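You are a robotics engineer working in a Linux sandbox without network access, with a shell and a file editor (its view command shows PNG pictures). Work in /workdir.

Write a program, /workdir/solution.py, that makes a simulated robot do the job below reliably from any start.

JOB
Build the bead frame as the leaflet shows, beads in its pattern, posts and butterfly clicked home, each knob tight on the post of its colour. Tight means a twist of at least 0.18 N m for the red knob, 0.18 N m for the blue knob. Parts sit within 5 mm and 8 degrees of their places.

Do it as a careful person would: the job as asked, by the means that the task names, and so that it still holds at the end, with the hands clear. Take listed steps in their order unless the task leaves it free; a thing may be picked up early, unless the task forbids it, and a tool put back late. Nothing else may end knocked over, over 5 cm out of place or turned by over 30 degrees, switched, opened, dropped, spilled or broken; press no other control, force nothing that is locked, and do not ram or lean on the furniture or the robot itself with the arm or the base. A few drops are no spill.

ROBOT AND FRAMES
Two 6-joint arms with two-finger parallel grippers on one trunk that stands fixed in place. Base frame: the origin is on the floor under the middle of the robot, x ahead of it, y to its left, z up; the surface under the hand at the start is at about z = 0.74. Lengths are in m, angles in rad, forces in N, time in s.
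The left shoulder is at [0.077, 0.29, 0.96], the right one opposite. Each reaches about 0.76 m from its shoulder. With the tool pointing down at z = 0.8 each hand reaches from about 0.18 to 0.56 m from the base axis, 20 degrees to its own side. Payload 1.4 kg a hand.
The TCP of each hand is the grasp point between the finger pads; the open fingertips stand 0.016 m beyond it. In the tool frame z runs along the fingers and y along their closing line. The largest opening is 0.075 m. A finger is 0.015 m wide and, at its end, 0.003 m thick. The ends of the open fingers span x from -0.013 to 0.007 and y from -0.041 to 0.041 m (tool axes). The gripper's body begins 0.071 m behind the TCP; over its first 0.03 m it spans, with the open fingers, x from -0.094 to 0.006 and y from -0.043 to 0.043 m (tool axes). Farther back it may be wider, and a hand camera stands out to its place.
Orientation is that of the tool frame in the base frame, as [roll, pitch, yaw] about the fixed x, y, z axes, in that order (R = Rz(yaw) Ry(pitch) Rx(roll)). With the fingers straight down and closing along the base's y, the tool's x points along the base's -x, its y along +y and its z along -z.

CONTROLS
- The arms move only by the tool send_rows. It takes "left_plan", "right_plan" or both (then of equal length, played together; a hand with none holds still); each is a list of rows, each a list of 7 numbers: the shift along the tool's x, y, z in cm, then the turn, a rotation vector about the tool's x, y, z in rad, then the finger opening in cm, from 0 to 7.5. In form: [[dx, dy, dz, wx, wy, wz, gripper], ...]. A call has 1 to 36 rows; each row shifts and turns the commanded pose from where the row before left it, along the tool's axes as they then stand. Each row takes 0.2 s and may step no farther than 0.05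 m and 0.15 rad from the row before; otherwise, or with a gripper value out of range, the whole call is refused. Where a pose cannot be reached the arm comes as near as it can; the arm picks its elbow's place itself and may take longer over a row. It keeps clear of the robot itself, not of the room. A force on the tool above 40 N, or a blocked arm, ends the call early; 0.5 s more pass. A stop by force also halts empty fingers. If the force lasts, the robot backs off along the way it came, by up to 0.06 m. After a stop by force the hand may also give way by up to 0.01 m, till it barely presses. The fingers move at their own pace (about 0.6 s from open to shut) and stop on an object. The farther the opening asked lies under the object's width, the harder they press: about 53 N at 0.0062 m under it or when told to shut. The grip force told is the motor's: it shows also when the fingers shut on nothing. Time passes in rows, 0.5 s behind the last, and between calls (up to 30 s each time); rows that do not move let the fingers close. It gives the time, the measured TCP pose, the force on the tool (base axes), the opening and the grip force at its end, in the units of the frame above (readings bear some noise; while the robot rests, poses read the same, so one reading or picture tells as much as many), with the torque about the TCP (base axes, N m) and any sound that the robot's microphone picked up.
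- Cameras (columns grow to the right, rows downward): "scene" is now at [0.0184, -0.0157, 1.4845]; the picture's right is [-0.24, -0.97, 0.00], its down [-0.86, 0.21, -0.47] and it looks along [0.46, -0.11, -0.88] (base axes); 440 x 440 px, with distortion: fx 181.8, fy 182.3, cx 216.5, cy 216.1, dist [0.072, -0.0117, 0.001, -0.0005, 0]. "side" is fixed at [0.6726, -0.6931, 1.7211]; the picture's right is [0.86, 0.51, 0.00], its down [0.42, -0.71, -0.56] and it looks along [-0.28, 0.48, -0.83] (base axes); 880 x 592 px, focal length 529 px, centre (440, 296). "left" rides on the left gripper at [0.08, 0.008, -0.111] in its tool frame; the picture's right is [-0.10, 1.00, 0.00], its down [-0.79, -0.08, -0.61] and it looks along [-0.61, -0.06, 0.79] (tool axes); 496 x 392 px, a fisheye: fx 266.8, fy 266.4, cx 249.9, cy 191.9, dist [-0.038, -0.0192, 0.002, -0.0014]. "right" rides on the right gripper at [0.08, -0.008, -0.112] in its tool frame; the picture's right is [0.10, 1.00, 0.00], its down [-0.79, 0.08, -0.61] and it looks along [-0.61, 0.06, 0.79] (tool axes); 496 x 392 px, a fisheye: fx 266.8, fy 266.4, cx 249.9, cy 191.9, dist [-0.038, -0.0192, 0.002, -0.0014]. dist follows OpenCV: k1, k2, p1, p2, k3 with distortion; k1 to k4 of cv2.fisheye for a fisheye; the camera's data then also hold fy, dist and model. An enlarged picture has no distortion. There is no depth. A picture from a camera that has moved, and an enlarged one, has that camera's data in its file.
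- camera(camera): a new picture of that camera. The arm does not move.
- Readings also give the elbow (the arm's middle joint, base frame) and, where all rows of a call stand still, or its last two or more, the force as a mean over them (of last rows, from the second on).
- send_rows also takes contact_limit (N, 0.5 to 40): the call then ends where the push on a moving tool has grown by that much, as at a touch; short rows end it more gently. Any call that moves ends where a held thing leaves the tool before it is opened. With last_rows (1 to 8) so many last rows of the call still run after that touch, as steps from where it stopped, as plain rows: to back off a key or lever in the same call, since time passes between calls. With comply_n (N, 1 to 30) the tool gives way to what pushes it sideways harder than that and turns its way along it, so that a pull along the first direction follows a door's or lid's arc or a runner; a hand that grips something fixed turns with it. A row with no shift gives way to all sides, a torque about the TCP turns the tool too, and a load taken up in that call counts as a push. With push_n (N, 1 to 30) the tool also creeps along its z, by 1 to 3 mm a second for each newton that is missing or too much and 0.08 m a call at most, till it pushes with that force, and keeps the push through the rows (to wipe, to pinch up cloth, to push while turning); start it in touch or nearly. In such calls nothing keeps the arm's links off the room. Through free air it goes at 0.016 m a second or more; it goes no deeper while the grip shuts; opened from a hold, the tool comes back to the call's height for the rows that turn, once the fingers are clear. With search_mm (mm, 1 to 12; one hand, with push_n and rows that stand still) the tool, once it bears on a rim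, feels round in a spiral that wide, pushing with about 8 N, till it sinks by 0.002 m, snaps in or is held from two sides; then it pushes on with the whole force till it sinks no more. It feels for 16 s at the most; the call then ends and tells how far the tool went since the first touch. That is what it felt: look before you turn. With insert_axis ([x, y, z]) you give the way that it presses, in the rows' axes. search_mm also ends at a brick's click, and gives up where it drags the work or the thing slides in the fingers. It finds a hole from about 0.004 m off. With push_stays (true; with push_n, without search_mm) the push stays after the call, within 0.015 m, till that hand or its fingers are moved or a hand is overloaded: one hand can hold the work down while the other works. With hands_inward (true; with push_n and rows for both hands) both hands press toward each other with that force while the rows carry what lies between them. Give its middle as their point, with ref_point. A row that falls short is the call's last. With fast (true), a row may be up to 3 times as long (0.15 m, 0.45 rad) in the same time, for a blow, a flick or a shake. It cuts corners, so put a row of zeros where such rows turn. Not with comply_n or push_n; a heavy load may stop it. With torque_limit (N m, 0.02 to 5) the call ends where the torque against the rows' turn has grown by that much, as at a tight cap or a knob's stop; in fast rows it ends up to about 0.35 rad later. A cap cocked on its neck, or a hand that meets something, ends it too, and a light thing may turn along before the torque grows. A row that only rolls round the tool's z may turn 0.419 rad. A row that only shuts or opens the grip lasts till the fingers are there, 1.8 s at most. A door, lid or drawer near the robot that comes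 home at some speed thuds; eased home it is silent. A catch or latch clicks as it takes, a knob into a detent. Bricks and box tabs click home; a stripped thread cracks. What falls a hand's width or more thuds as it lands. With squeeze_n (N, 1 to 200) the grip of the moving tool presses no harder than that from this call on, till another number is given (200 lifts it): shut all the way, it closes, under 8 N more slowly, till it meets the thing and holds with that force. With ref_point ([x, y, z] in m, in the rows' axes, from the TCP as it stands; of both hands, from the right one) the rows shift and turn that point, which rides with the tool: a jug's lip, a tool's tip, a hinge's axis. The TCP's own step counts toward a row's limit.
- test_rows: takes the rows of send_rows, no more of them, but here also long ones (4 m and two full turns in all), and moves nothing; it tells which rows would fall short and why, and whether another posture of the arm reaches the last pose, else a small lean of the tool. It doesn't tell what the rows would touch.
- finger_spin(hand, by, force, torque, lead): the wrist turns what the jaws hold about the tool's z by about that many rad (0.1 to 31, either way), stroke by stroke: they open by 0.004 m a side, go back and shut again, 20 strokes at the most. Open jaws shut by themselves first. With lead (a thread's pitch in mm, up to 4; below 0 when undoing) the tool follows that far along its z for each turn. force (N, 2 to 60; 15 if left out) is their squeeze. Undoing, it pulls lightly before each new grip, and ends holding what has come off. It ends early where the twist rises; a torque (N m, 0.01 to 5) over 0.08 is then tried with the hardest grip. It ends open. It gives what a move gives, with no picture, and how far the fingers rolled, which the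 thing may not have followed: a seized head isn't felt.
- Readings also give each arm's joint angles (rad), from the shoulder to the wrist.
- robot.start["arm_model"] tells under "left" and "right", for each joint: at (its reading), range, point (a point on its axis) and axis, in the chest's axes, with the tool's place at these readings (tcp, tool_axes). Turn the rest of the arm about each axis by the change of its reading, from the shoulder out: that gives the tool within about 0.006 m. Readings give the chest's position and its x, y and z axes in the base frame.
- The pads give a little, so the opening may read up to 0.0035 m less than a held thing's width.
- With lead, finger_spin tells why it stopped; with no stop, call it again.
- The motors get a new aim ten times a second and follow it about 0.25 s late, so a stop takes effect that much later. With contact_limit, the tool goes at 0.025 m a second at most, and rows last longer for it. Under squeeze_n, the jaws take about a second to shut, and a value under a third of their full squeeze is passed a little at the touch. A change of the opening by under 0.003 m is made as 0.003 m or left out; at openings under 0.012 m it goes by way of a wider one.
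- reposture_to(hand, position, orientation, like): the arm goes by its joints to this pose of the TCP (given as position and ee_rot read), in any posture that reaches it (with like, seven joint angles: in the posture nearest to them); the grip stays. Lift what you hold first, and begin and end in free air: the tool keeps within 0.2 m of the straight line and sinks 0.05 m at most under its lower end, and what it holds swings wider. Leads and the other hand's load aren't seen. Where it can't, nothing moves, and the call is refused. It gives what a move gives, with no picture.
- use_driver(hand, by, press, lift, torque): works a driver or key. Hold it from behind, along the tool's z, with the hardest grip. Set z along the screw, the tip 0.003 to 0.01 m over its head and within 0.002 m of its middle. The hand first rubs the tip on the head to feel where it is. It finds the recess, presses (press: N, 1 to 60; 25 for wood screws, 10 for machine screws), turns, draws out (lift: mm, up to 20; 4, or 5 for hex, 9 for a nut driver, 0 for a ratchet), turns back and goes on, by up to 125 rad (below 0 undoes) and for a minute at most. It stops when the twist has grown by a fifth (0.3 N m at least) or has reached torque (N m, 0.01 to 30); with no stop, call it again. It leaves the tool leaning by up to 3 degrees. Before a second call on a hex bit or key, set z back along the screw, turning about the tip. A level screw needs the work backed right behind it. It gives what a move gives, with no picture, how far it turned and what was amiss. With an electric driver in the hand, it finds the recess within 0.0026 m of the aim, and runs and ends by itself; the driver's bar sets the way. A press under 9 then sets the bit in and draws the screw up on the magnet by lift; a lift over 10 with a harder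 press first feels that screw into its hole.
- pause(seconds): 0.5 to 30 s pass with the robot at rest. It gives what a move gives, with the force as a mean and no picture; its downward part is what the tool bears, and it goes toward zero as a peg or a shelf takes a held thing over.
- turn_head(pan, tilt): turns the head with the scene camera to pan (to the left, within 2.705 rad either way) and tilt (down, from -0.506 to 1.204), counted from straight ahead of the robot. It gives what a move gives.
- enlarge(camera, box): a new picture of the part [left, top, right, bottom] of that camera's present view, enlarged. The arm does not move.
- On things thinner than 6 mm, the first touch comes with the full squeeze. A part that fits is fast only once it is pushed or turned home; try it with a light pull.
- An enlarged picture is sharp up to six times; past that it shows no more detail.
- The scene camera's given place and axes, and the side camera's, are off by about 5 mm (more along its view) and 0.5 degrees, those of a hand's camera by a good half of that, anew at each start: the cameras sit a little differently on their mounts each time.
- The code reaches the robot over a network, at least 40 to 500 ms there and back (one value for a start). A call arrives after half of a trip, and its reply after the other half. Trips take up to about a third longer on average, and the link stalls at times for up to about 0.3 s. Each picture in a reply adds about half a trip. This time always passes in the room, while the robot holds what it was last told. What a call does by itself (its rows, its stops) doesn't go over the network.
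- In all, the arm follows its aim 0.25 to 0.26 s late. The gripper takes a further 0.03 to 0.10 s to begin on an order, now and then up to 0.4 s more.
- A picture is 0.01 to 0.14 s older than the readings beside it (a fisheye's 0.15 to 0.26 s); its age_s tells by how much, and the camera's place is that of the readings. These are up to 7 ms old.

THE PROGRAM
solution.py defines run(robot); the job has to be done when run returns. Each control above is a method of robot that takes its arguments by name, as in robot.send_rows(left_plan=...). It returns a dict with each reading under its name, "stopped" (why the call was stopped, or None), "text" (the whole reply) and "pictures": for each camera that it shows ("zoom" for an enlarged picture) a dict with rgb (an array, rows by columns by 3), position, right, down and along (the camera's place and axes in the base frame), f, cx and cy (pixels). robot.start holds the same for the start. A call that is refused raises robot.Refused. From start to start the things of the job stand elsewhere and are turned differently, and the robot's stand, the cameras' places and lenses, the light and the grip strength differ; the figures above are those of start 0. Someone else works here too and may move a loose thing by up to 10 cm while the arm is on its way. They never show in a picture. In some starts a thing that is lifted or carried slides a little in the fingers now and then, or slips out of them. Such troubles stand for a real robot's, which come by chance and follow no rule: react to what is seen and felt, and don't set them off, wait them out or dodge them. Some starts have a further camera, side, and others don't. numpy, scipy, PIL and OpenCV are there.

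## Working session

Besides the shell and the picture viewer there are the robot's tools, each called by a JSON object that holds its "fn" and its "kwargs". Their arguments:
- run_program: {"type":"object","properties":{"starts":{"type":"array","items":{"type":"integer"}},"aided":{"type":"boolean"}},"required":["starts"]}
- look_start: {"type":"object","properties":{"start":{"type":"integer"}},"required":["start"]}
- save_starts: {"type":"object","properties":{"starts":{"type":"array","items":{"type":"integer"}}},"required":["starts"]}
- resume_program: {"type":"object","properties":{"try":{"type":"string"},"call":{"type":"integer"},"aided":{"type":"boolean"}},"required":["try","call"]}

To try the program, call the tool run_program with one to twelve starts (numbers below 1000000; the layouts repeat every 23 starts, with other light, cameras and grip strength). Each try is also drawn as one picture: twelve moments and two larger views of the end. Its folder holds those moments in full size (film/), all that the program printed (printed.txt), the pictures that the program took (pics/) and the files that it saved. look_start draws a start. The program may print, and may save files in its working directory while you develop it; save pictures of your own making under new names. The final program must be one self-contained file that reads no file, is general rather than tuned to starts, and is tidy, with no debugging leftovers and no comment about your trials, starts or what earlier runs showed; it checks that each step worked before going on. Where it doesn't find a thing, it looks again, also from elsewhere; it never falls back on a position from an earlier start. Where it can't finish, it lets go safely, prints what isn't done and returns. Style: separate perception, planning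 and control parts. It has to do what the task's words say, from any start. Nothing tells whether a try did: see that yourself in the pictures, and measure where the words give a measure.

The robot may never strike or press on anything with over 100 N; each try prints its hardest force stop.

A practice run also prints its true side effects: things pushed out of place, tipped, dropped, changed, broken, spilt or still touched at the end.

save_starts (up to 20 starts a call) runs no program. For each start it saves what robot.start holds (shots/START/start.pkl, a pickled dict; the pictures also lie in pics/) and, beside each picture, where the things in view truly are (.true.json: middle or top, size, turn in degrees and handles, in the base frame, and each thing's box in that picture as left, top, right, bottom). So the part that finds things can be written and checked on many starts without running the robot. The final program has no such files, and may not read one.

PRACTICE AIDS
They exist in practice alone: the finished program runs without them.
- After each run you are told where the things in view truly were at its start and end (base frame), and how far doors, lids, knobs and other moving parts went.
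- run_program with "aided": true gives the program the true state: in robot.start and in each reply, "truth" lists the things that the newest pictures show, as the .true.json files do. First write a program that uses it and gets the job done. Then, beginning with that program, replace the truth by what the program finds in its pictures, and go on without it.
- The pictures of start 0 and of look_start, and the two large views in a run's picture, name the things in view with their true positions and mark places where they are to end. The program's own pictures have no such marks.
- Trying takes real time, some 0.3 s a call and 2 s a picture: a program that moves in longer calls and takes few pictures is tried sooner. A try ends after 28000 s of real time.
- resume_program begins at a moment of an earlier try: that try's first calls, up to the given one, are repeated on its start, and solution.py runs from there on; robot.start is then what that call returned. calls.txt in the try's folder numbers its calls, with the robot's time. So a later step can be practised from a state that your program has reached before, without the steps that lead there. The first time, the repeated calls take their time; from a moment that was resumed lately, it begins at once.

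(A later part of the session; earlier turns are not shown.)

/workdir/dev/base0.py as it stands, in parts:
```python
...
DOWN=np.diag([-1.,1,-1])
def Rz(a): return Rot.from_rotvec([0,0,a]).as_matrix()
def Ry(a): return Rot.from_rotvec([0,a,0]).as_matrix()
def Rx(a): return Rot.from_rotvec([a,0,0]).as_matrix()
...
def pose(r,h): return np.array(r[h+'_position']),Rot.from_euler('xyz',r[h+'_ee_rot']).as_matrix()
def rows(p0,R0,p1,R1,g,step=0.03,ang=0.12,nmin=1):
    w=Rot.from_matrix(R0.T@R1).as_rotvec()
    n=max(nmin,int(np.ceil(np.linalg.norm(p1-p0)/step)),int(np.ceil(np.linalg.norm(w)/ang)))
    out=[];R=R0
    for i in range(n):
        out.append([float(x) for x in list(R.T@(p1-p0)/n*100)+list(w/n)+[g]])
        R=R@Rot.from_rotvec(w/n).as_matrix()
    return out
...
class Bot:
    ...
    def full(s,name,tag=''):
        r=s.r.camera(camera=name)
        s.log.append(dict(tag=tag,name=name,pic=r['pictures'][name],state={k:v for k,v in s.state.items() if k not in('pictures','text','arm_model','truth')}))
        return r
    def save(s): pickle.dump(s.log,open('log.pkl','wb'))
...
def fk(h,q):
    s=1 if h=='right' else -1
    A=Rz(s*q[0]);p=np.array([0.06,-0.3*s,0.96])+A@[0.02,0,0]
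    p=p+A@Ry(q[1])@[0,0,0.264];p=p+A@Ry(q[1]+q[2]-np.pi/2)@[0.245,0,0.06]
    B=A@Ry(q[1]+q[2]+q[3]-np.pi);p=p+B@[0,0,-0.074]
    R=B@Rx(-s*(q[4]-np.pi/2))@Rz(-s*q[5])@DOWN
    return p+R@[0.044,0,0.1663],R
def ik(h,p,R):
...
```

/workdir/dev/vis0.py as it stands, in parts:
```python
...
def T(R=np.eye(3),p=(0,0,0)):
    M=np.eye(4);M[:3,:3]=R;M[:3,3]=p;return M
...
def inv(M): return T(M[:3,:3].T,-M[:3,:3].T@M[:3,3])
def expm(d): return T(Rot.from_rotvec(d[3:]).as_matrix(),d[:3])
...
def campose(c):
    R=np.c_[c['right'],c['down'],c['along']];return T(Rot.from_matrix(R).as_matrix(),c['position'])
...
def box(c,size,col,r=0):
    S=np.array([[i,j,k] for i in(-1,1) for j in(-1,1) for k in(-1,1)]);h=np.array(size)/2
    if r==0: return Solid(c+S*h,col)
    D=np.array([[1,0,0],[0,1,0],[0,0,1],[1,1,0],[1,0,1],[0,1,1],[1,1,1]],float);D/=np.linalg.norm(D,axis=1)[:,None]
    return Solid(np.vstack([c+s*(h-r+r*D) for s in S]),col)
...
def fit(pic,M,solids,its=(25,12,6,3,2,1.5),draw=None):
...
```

View /tmp/m1.png

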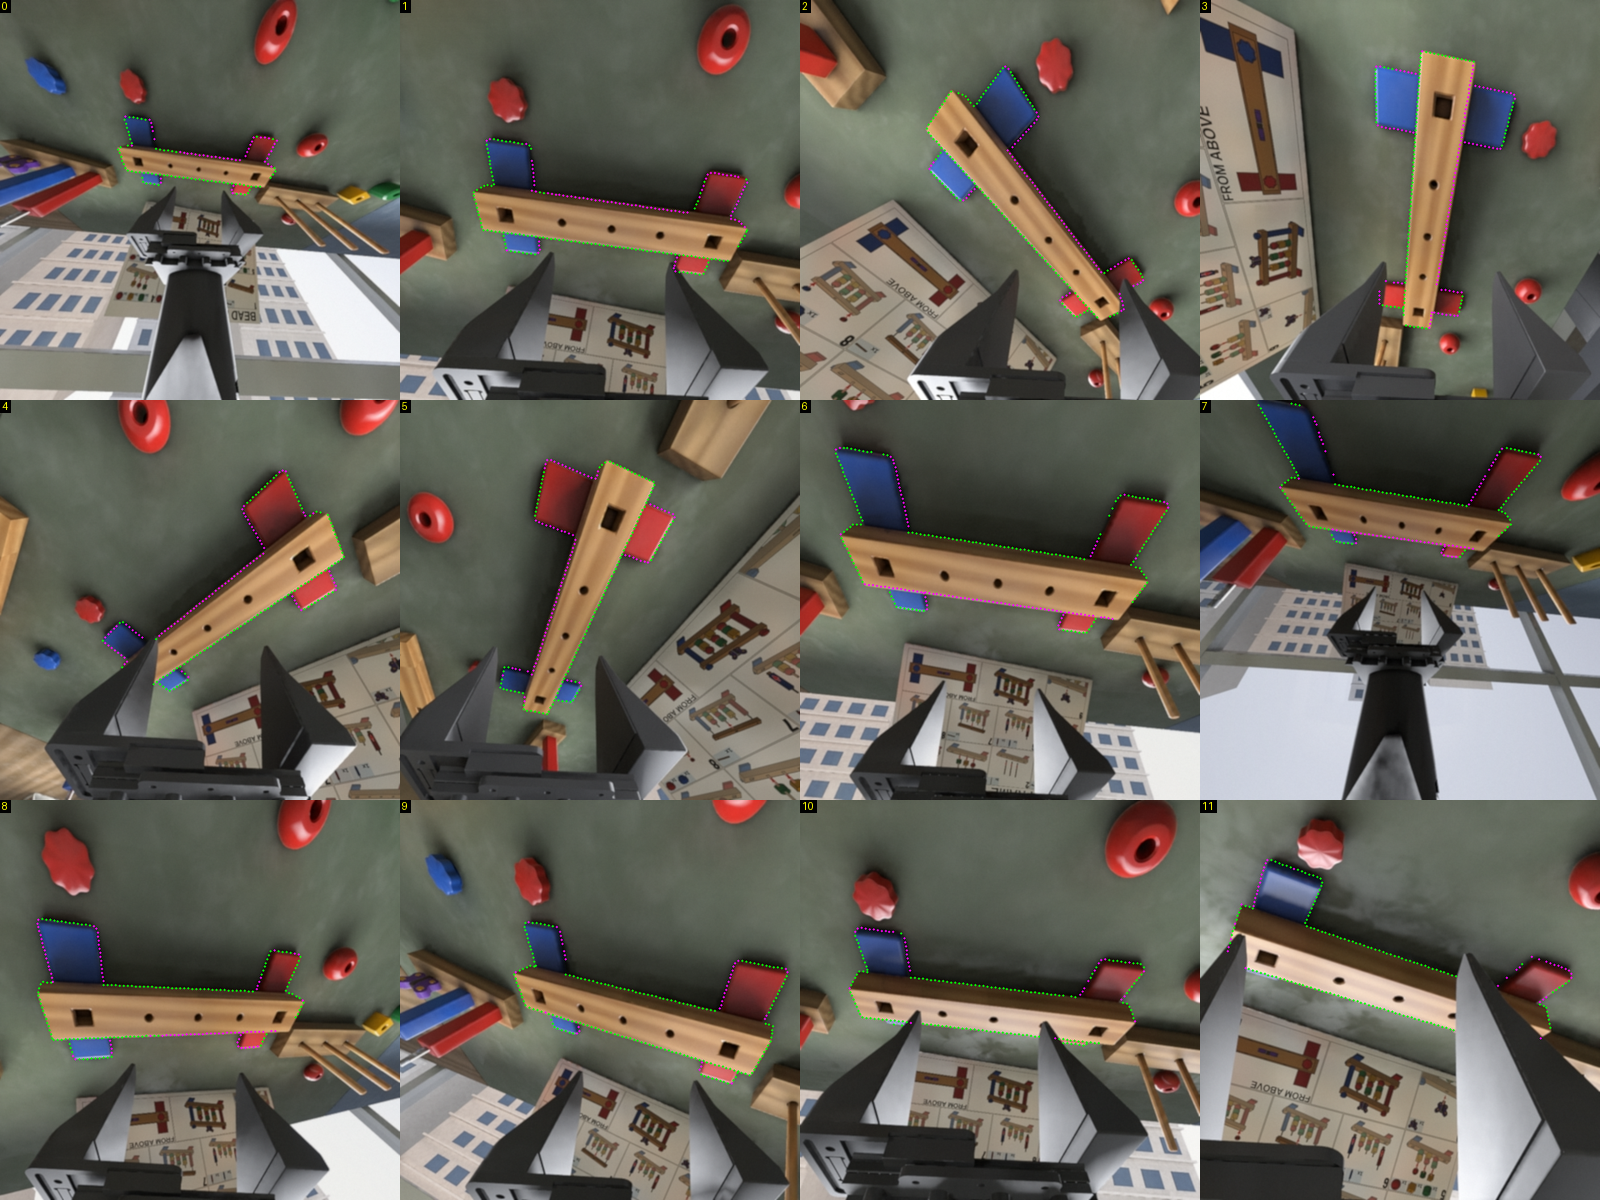

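```bash
cd /workdir/dev && cat > t.py <<'EOF'
from vis0 import *
out=pickle.load(open('/tmp/cal.pkl','rb'))
def mk(x): 
    w,t,fw,fl,fx,r,rb=x
    return [box(np.array([0,0,0.044-t/2]),[0.34,w,t],'wood',rb),box(np.array([-fx,0,(0.044-t)/2]),[fw,fl,0.044-t],'red',r),box(np.array([fx,0,(0.044-t)/2]),[fw,fl,0.044-t],'blue',r)]
Ms=[o[1] for o in out]
def cost(x,upd=False):
    S=mk(x);c=[]
    for i in [1,2,3,4,5,6,7,8,9,10,11,14,26,30]:
        M,H,r,U=fit(out[i][0]['pic'],Ms[i],S,its=(4,3,2));c.append(np.mean(np.log(1+(r/0.5)**2)))
        if upd: Ms[i]=M
    return np.mean(c)
x=np.array([0.048,0.032,0.05,0.15,0.135,0.003,0.0005]);b=cost(x,True)
for st in (0.002,0.001,0.0005,0.00025):
    for rep in range(2):
        for k in range(len(x)):
            for sg in(1,-1):
                y=x.copy();y[k]+=sg*st
                if y[k]<=0.0001 or (k==5 and y[k]>0.005): continue
                c=cost(y)
                if c<b: x=y;b=cost(x,True);break
    print(x*1000,b)
S=mk(x);B=T(Rz(np.radians(-91)),[0.468,-0.183,0.74]);res=[]
for (e,_,_),M in zip(out,Ms):
    pic=e['pic'];C=campose(pic);M,H,r,U=fit(pic,M,S,its=(12,8,6,3,2,1.5,1.5))
    Ct=B@inv(M);tool=T(*pose(e['state'],'right')[::-1]);tt=Ct@inv(C)@tool
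    print(e['tag'],len(r),round(np.median(abs(r)),2),'dp',np.round((tt[:3,3]-tool[:3,3])*1e3,1),'dr',np.round(np.degrees(Rot.from_matrix(Ct[:3,:3]@C[:3,:3].T).as_rotvec()),2),np.round(np.sqrt(np.diag(np.linalg.inv(H)))*[1e3,1e3,1e3,57,57,57]*0.3,2))
    res.append((e,M,H))
pickle.dump(res,open('/tmp/cal2.pkl','wb'))
EOF
time python3 t.py
```

```text
[ 50.   32.   48.  150.  135.    3.    0.5] 0.4876922721336906
[ 50.   32.   48.  151.  135.    4.    0.5] 0.4749084771543104
[ 50.   32.   48.  151.  135.5   3.5   0.5] 0.4297300948054833
[ 50.   32.   48.  151.  135.5   3.5   0.5] 0.428258733153856
cal0 133 0.18 dp [-1.5  0.8  1.4] dr [-1.67 -1.26  0.42] [0.28 0.1  0.18 0.21 0.16 0.05]
cal1 237 0.12 dp [-0.6 -0.1  0.7] dr [-1.82 -1.54  0.17] [0.08 0.05 0.09 0.09 0.08 0.03]
cal2 236 0.18 dp [-0.  -1.4  1.5] dr [-1.74 -1.69  0.03] [0.06 0.07 0.13 0.09 0.07 0.03]
cal3 244 0.19 dp [-0.9  1.9  3.5] dr [-2.01 -1.76  0.37] [0.04 0.06 0.13 0.07 0.06 0.02]
cal4 217 0.19 dp [-0.1  1.9 -0.2] dr [-2.14 -1.49  0.05] [0.05 0.06 0.12 0.09 0.06 0.03]
cal5 231 0.21 dp [-0.4  2.6  1.1] dr [-1.9  -1.44  0.33] [0.04 0.06 0.12 0.08 0.05 0.02]
cal6 282 0.11 dp [-3.2  2.5  1.8] dr [-1.82 -1.28 -0.42] [0.06 0.03 0.06 0.07 0.05 0.02]
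cal7 211 0.17 dp [-3.1  3.2  2.4] dr [-1.82 -0.91 -0.62] [0.13 0.04 0.09 0.1  0.07 0.02]
cal8 238 0.15 dp [-2.9 -1.4 -0.5] dr [-2.07 -0.71  0.  ] [0.04 0.05 0.1  0.09 0.04 0.02]
cal9 223 0.12 dp [0.1 5.6 2.7] dr [-1.18 -2.    0.53] [0.05 0.07 0.1  0.08 0.04 0.03]
cal10 192 0.12 dp [-5.6  0.3  1.3] dr [-1.59 -2.4  -0.12] [0.08 0.09 0.08 0.11 0.07 0.06]
cal11 187 0.1 dp [-7.7 -1.8 -0.6] dr [-1.93 -1.98 -0.42] [0.08 0.19 0.13 0.1  0.06 0.06]
cal12 174 0.12 dp [-0.6  4.5  2.3] dr [-1.37 -2.23  0.07] [0.08 0.15 0.14 0.09 0.06 0.04]
cal13 214 0.1 dp [-4.7 -2.9  1.8] dr [-1.95 -0.66  0.28] [0.13 0.14 0.19 0.07 0.04 0.03]
cal14 316 0.09 dp [-2.6  2.2  2.8] dr [-1.77 -1.58 -0.33] [0.04 0.04 0.07 0.06 0.05 0.02]
cal15 133 0.16 dp [-1.1  1.8  0.3] dr [-1.84 -2.2   0.84] [0.2  0.09 0.15 0.23 0.15 0.07]
cal16 132 0.17 dp [-1.7  1.   1. ] dr [-1.62 -1.3   0.44] [0.28 0.1  0.17 0.2  0.16 0.05]
cal17 236 0.13 dp [-0.7  0.2  0.8] dr [-1.72 -1.54  0.19] [0.08 0.05 0.09 0.09 0.08 0.03]
cal18 224 0.14 dp [-1.   0.1  1. ] dr [-1.76 -1.21  0.26] [0.08 0.06 0.11 0.1  0.08 0.03]
cal19 236 0.14 dp [-1.2  1.5  1.3] dr [-1.75 -1.62  0.35] [0.09 0.05 0.09 0.1  0.08 0.03]
cal20 221 0.14 dp [-0.8  2.3  1.2] dr [-1.71 -1.73  0.37] [0.1  0.06 0.11 0.1  0.09 0.04]
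cal21 236 0.13 dp [-1.1  0.4  0.9] dr [-1.75 -1.43  0.26] [0.08 0.05 0.09 0.1  0.07 0.03]
cal22 209 0.14 dp [-1.4  0.1  0.8] dr [-1.74 -1.42  0.26] [0.1  0.06 0.1  0.11 0.08 0.04]
cal23 233 0.12 dp [-0.8  0.7  0.8] dr [-1.79 -1.46  0.21] [0.08 0.05 0.09 0.09 0.07 0.03]
cal24 225 0.14 dp [-0.6 -0.7  1.5] dr [-1.67 -1.53  0.13] [0.08 0.06 0.1  0.1  0.08 0.03]
cal25 231 0.13 dp [-1.4  1.4  0.8] dr [-1.79 -1.46  0.46] [0.08 0.05 0.09 0.1  0.08 0.03]
cal26 231 0.15 dp [-1.7  2.2  0.5] dr [-1.82 -1.43  0.52] [0.08 0.05 0.09 0.1  0.08 0.03]
cal27 234 0.13 dp [-0.9  0.2  1.7] dr [-1.78 -1.62  0.09] [0.09 0.05 0.09 0.09 0.08 0.03]
cal28 216 0.12 dp [-2.4  1.2  0.6] dr [-2.08 -1.14 -0.16] [0.07 0.06 0.09 0.09 0.07 0.03]
cal29 237 0.13 dp [-0.8 -0.1  1.4] dr [-1.71 -1.56  0.17] [0.08 0.05 0.09 0.09 0.08 0.03]
cal30 230 0.12 dp [-1.4  1.9  2. ] dr [-1.59 -1.58  0.4 ] [0.08 0.05 0.09 0.09 0.07 0.03]
cal31 236 0.13 dp [-0.8  1.1  1.5] dr [-1.87 -1.6   0.22] [0.08 0.05 0.09 0.09 0.08 0.03]
real	1m19.352s
user	0m50.318s
sys	0m29.160s
```

```bash
cd /workdir/dev && cat > t.py <<'EOF'
from vis0 import *
from scipy.optimize import least_squares
res=pickle.load(open('/tmp/cal2.pkl','rb'))
def frames(h,q):
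    s=1 if h=='right' else -1
    A=Rz(s*q[0]);p1=np.array([0.06,-0.3*s,0.96]);p2=p1+A@[0.02,0,0]
    p3=p2+A@Ry(q[1])@[0,0,0.264];p4=p3+A@Ry(q[1]+q[2]-np.pi/2)@[0.245,0,0.06]
    B=A@Ry(q[1]+q[2]+q[3]-np.pi);p5=p4+B@[0,0,-0.074]
    R=B@Rx(-s*(q[4]-np.pi/2))@Rz(-s*q[5])@DOWN
    return [p1,p2,p3,p4,p5,p5],[np.array([0,0,s]),A[:,1],A[:,1],A[:,1],-s*B[:,0],s*R[:,2]],R
def torque(h,q):
    P,A,R=frames(h,q)
    ms=[(1.2,1,(P[1]+P[2])/2),(1.0,2,(P[2]+P[3])/2),(0.45,3,P[3]*0.5+P[4]*0.5),(0.4,4,P[4]+R[:,2]*0.02),(0.65,5,P[4]+R[:,2]*0.07)]
    return np.array([sum(np.cross(c-P[j],[0,0,-9.81*m])@A[j] for m,k,c in ms if k>=j) for j in range(6)])
D=[]
qprev=None
for e,M,H in res:
    p,R=pose(e['state'],'right');q=ik('right',p,R);C=campose(e['pic'])
    mount=inv(T(R,p))@C
    D.append((q,torque('right',q),M,H,mount,np.sign(np.where(abs(q-qprev)>0.01,q-qprev,0)) if qprev is not None else np.zeros(6),C,T(R,p)));qprev=q
print(np.array([d[1] for d in D])[:16].round(2))
def run(useflex,usedir,usesign,usebase=0):
    def f(x,full=False):
        off,mt,b,fl,bl,sg,bt=x[:6],x[6:12],x[12:15],x[15:21],x[21:27],x[27:33],x[33:39]
        B=T(Rz(np.radians(-91)+b[2]),[0.468+b[0],-0.183+b[1],0.74]);r=[];o=[]
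        for q,tau,M,H,mount,dr,C,tool in D:
            p,R=fk('right',q+off+fl*tau+bl*dr+sg*np.tanh(tau/0.1))
            Cp=expm(bt)@T(R,p)@mount@expm(mt);Ct=B@inv(M)
            tp=Cp@inv(mount);tt=Ct@inv(mount)
            d=np.r_[tt[:3,3]-tp[:3,3],Rot.from_matrix(tt[:3,:3]@tp[:3,:3].T).as_rotvec()];o.append(d*[1e3,1e3,1e3,57.3,57.3,57.3])
            r.append(d/([0.0005]*3+[0.002]*3))
        if full: return np.array(o)
        pri=np.r_[[0.05]*6,[0.003]*3,[0.005]*3,[0.001,0.001,0.01],[0.02*useflex+1e-7]*6,[0.01*usedir+1e-7]*6,[0.01*usesign+1e-7]*6,[0.005*usebase+1e-7]*6]
        return np.r_[np.concatenate(r),x/pri]
    s=least_squares(f,np.zeros(39),x_scale=1e-3);x=s.x;o=f(x,True)
    print('==',useflex,usedir,usesign,usebase,'cost',s.cost,'rms',o.std(0).round(2))
    print('off',np.degrees(x[:6]).round(2),'mt',(x[6:12]*1e3).round(1),'b',(x[12:15]*1e3).round(1));print('flex mrad/Nm',(x[15:21]*1e3).round(1),'dir',(x[21:27]*1e3).round(1),'sign',(x[27:33]*1e3).round(1),'base',(x[33:]*1e3).round(1))
    return o
run(0,0,0);run(1,0,0);o=run(1,1,0);run(1,1,1);run(1,1,1,1)
print(o.round(1)[:16])
EOF
export OMP_NUM_THREADS=1 OPENBLAS_NUM_THREADS=1; time python3 t.py
```

```text
[[ 0.   10.96  4.95  0.   -0.    0.  ]
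 [ 0.    9.5   4.94 -0.   -0.   -0.  ]
 [ 0.    9.44  4.93 -0.01  0.   -0.  ]
 [ 0.    9.09  4.94 -0.01 -0.    0.  ]
 [ 0.    9.52  4.93 -0.02 -0.    0.  ]
 [ 0.    8.68  4.92 -0.01  0.   -0.  ]
 [ 0.    8.67  5.47  0.53 -0.06  0.  ]
 [ 0.    9.07  5.46  0.66 -0.06 -0.  ]
 [ 0.    9.31  5.05  0.12  0.2  -0.  ]
 [ 0.   10.64  4.82 -0.11 -0.22  0.  ]
 [ 0.    5.73  5.08  0.39 -0.05 -0.  ]
 [ 0.    2.01  5.37  0.42  0.04  0.  ]
 [ 0.    7.4   4.99  0.05 -0.05  0.  ]
 [ 0.    4.88  5.    0.07  0.05  0.  ]
 [ 0.    7.95  5.06  0.41 -0.04 -0.  ]
 [ 0.    9.99  4.58 -0.28  0.03 -0.  ]]
== 0 0 0 0 cost 295.6329221275846 rms [0.87 1.01 0.49 0.16 0.3  0.13]
off [ 0.85 -0.35  1.24 -1.78  2.06 -0.15] mt [ 0.7  1.7 -5.  -2.1 -1.  -1.3] b [ 2.   0.2 12.7]
flex mrad/Nm [-0.  0.  0.  0.  0. -0.] dir [-0. -0.  0. -0. -0. -0.] sign [-0. -0.  0.  0.  0.  0.] base [-0. -0. -0.  0. -0. -0.]
== 1 0 0 0 cost 256.36799790321425 rms [0.89 1.1  0.54 0.17 0.21 0.13]
off [ 0.89 -1.5   0.42 -1.59  2.11 -0.06] mt [ 0.5  0.7 -3.9 -2.6 -0.4 -0.6] b [ 0.6 -0.1 11.6]
flex mrad/Nm [0.  1.6 3.4 4.7 9.1 0. ] dir [-0. -0.  0. -0. -0. -0.] sign [-0. -0.  0.  0.  0. -0.] base [-0.  0. -0.  0. -0. -0.]
== 1 1 0 0 cost 241.26249855375343 rms [0.86 1.04 0.52 0.18 0.21 0.11]
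off [ 0.87 -1.47  0.52 -1.64  2.09 -0.06] mt [ 0.6  1.  -4.2 -2.9 -0.6 -0.8] b [ 0.8 -0.1 11.3]
flex mrad/Nm [ 0.   1.7  3.   4.4  3.4 -0. ] dir [-1.1 -0.5  0.3  0.3 -1.3 -0.4] sign [ 0. -0.  0.  0.  0. -0.] base [-0.  0. -0.  0. -0. -0.]
== 1 1 1 0 cost 237.18783909361144 rms [0.85 1.03 0.53 0.18 0.2  0.11]
off [ 0.87 -1.43  0.33 -1.61  2.08 -0.07] mt [ 0.6  0.9 -4.2 -2.8 -0.8 -1. ] b [ 0.8 -0.1 11.4]
flex mrad/Nm [-0.   1.7  3.5 -4.4  2.5  0. ] dir [-1.  -0.4  0.5  0.1 -1.3 -0.4] sign [-0.  -1.   0.2  3.7  0.2 -0. ] base [-0.  0. -0.  0. -0. -0.]
== 1 1 1 1 cost 216.1966023504668 rms [0.85 0.97 0.53 0.14 0.19 0.11]
off [ 0.31 -0.8  -0.15 -1.43  2.11 -0.13] mt [ 0.5  1.1 -4.  -1.2 -0.9 -1.1] b [-0.4 -0.3  6. ]
flex mrad/Nm [ 0.   1.9  4.5 -4.8  6.3  0. ] dir [-1.2 -0.5  0.5 -0.1 -1.7 -0.5] sign [-0.  -0.6 -0.1  3.7  1.8  0. ] base [  9.6   6.5  -0.7   4.4 -13.4   3.3]
[[-0.1 -0.5  0.8  0.2  0.1  0.1]
 [ 0.5 -0.8 -0.1  0.  -0.  -0.1]
 [ 0.4 -1.2 -0.7 -0.2 -0.  -0.2]
 [-1.1  2.1  0.1 -0.4 -0.3  0. ]
 [ 0.4 -0.3 -0.8 -0.3  0.1 -0.3]
 [-0.  -0.1  0.5  0.  -0.  -0. ]
 [ 1.   1.4  0.5 -0.2  0.1  0.1]
 [ 2.3  2.3  0.6 -0.2  0.4  0.1]
 [ 0.9 -0.8  0.2  0.2  0.2 -0.1]
 [ 0.3  1.3  0.7  0.  -0.1  0.1]
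 [-1.7 -0.2 -1.   0.1 -0.6  0.2]
 [-2.9 -0.9 -1.4  0.2 -0.5 -0.1]
 [-0.6  1.8  0.7 -0.4  0.  -0.1]
 [-0.  -1.5 -1.1  0.4 -0.   0.1]
 [-0.6  1.2  0.2 -0.2  0.   0. ]
 [-0.4  0.7 -0.3 -0.  -0.5  0.1]]
real	0m16.583s
user	0m16.001s
sys	0m0.213s
```

```bash
cd /workdir/dev
cat base0.py > ../solution.py; cat >> ../solution.py <<'EOF'
def jpath(h,q0,q1,g=7.5):
    n=int(np.ceil(np.abs(q1-q0).max()/0.09));out=[];p,R=fk(h,q0)
    for t in np.linspace(0,1,n+1)[1:]:
        p1,R1=fk(h,q0+(q1-q0)*t);out+=rows(p,R,p1,R1,g,step=0.049,ang=0.149);p,R=p1,R1
    return out
def run(robot):
    b=Bot(robot)
    for h,s in (('left',1),('right',-1)):
        q1=np.array([-1.6,-0.1,1.75,1.4,1.57,0]);rw=jpath(h,ik(h,*b.cmd[h]),q1)
        for i in range(0,len(rw),36): r=robot.send_rows(**{h+'_plan':rw[i:i+36]})
        if r['stopped']: print(r['stopped'])
    robot.turn_head(pan=-0.15,tilt=1.0)
    b.cams['scene']=b.full('scene')['pictures']['scene']
    for box in ([15,130,175,290],[140,130,300,290],[265,130,425,290]): b.box('scene',box,'survey')
    b.box('scene',[110,70,290,250],'leaf')
    b.save()
EOF
```

```text
(no output)
```

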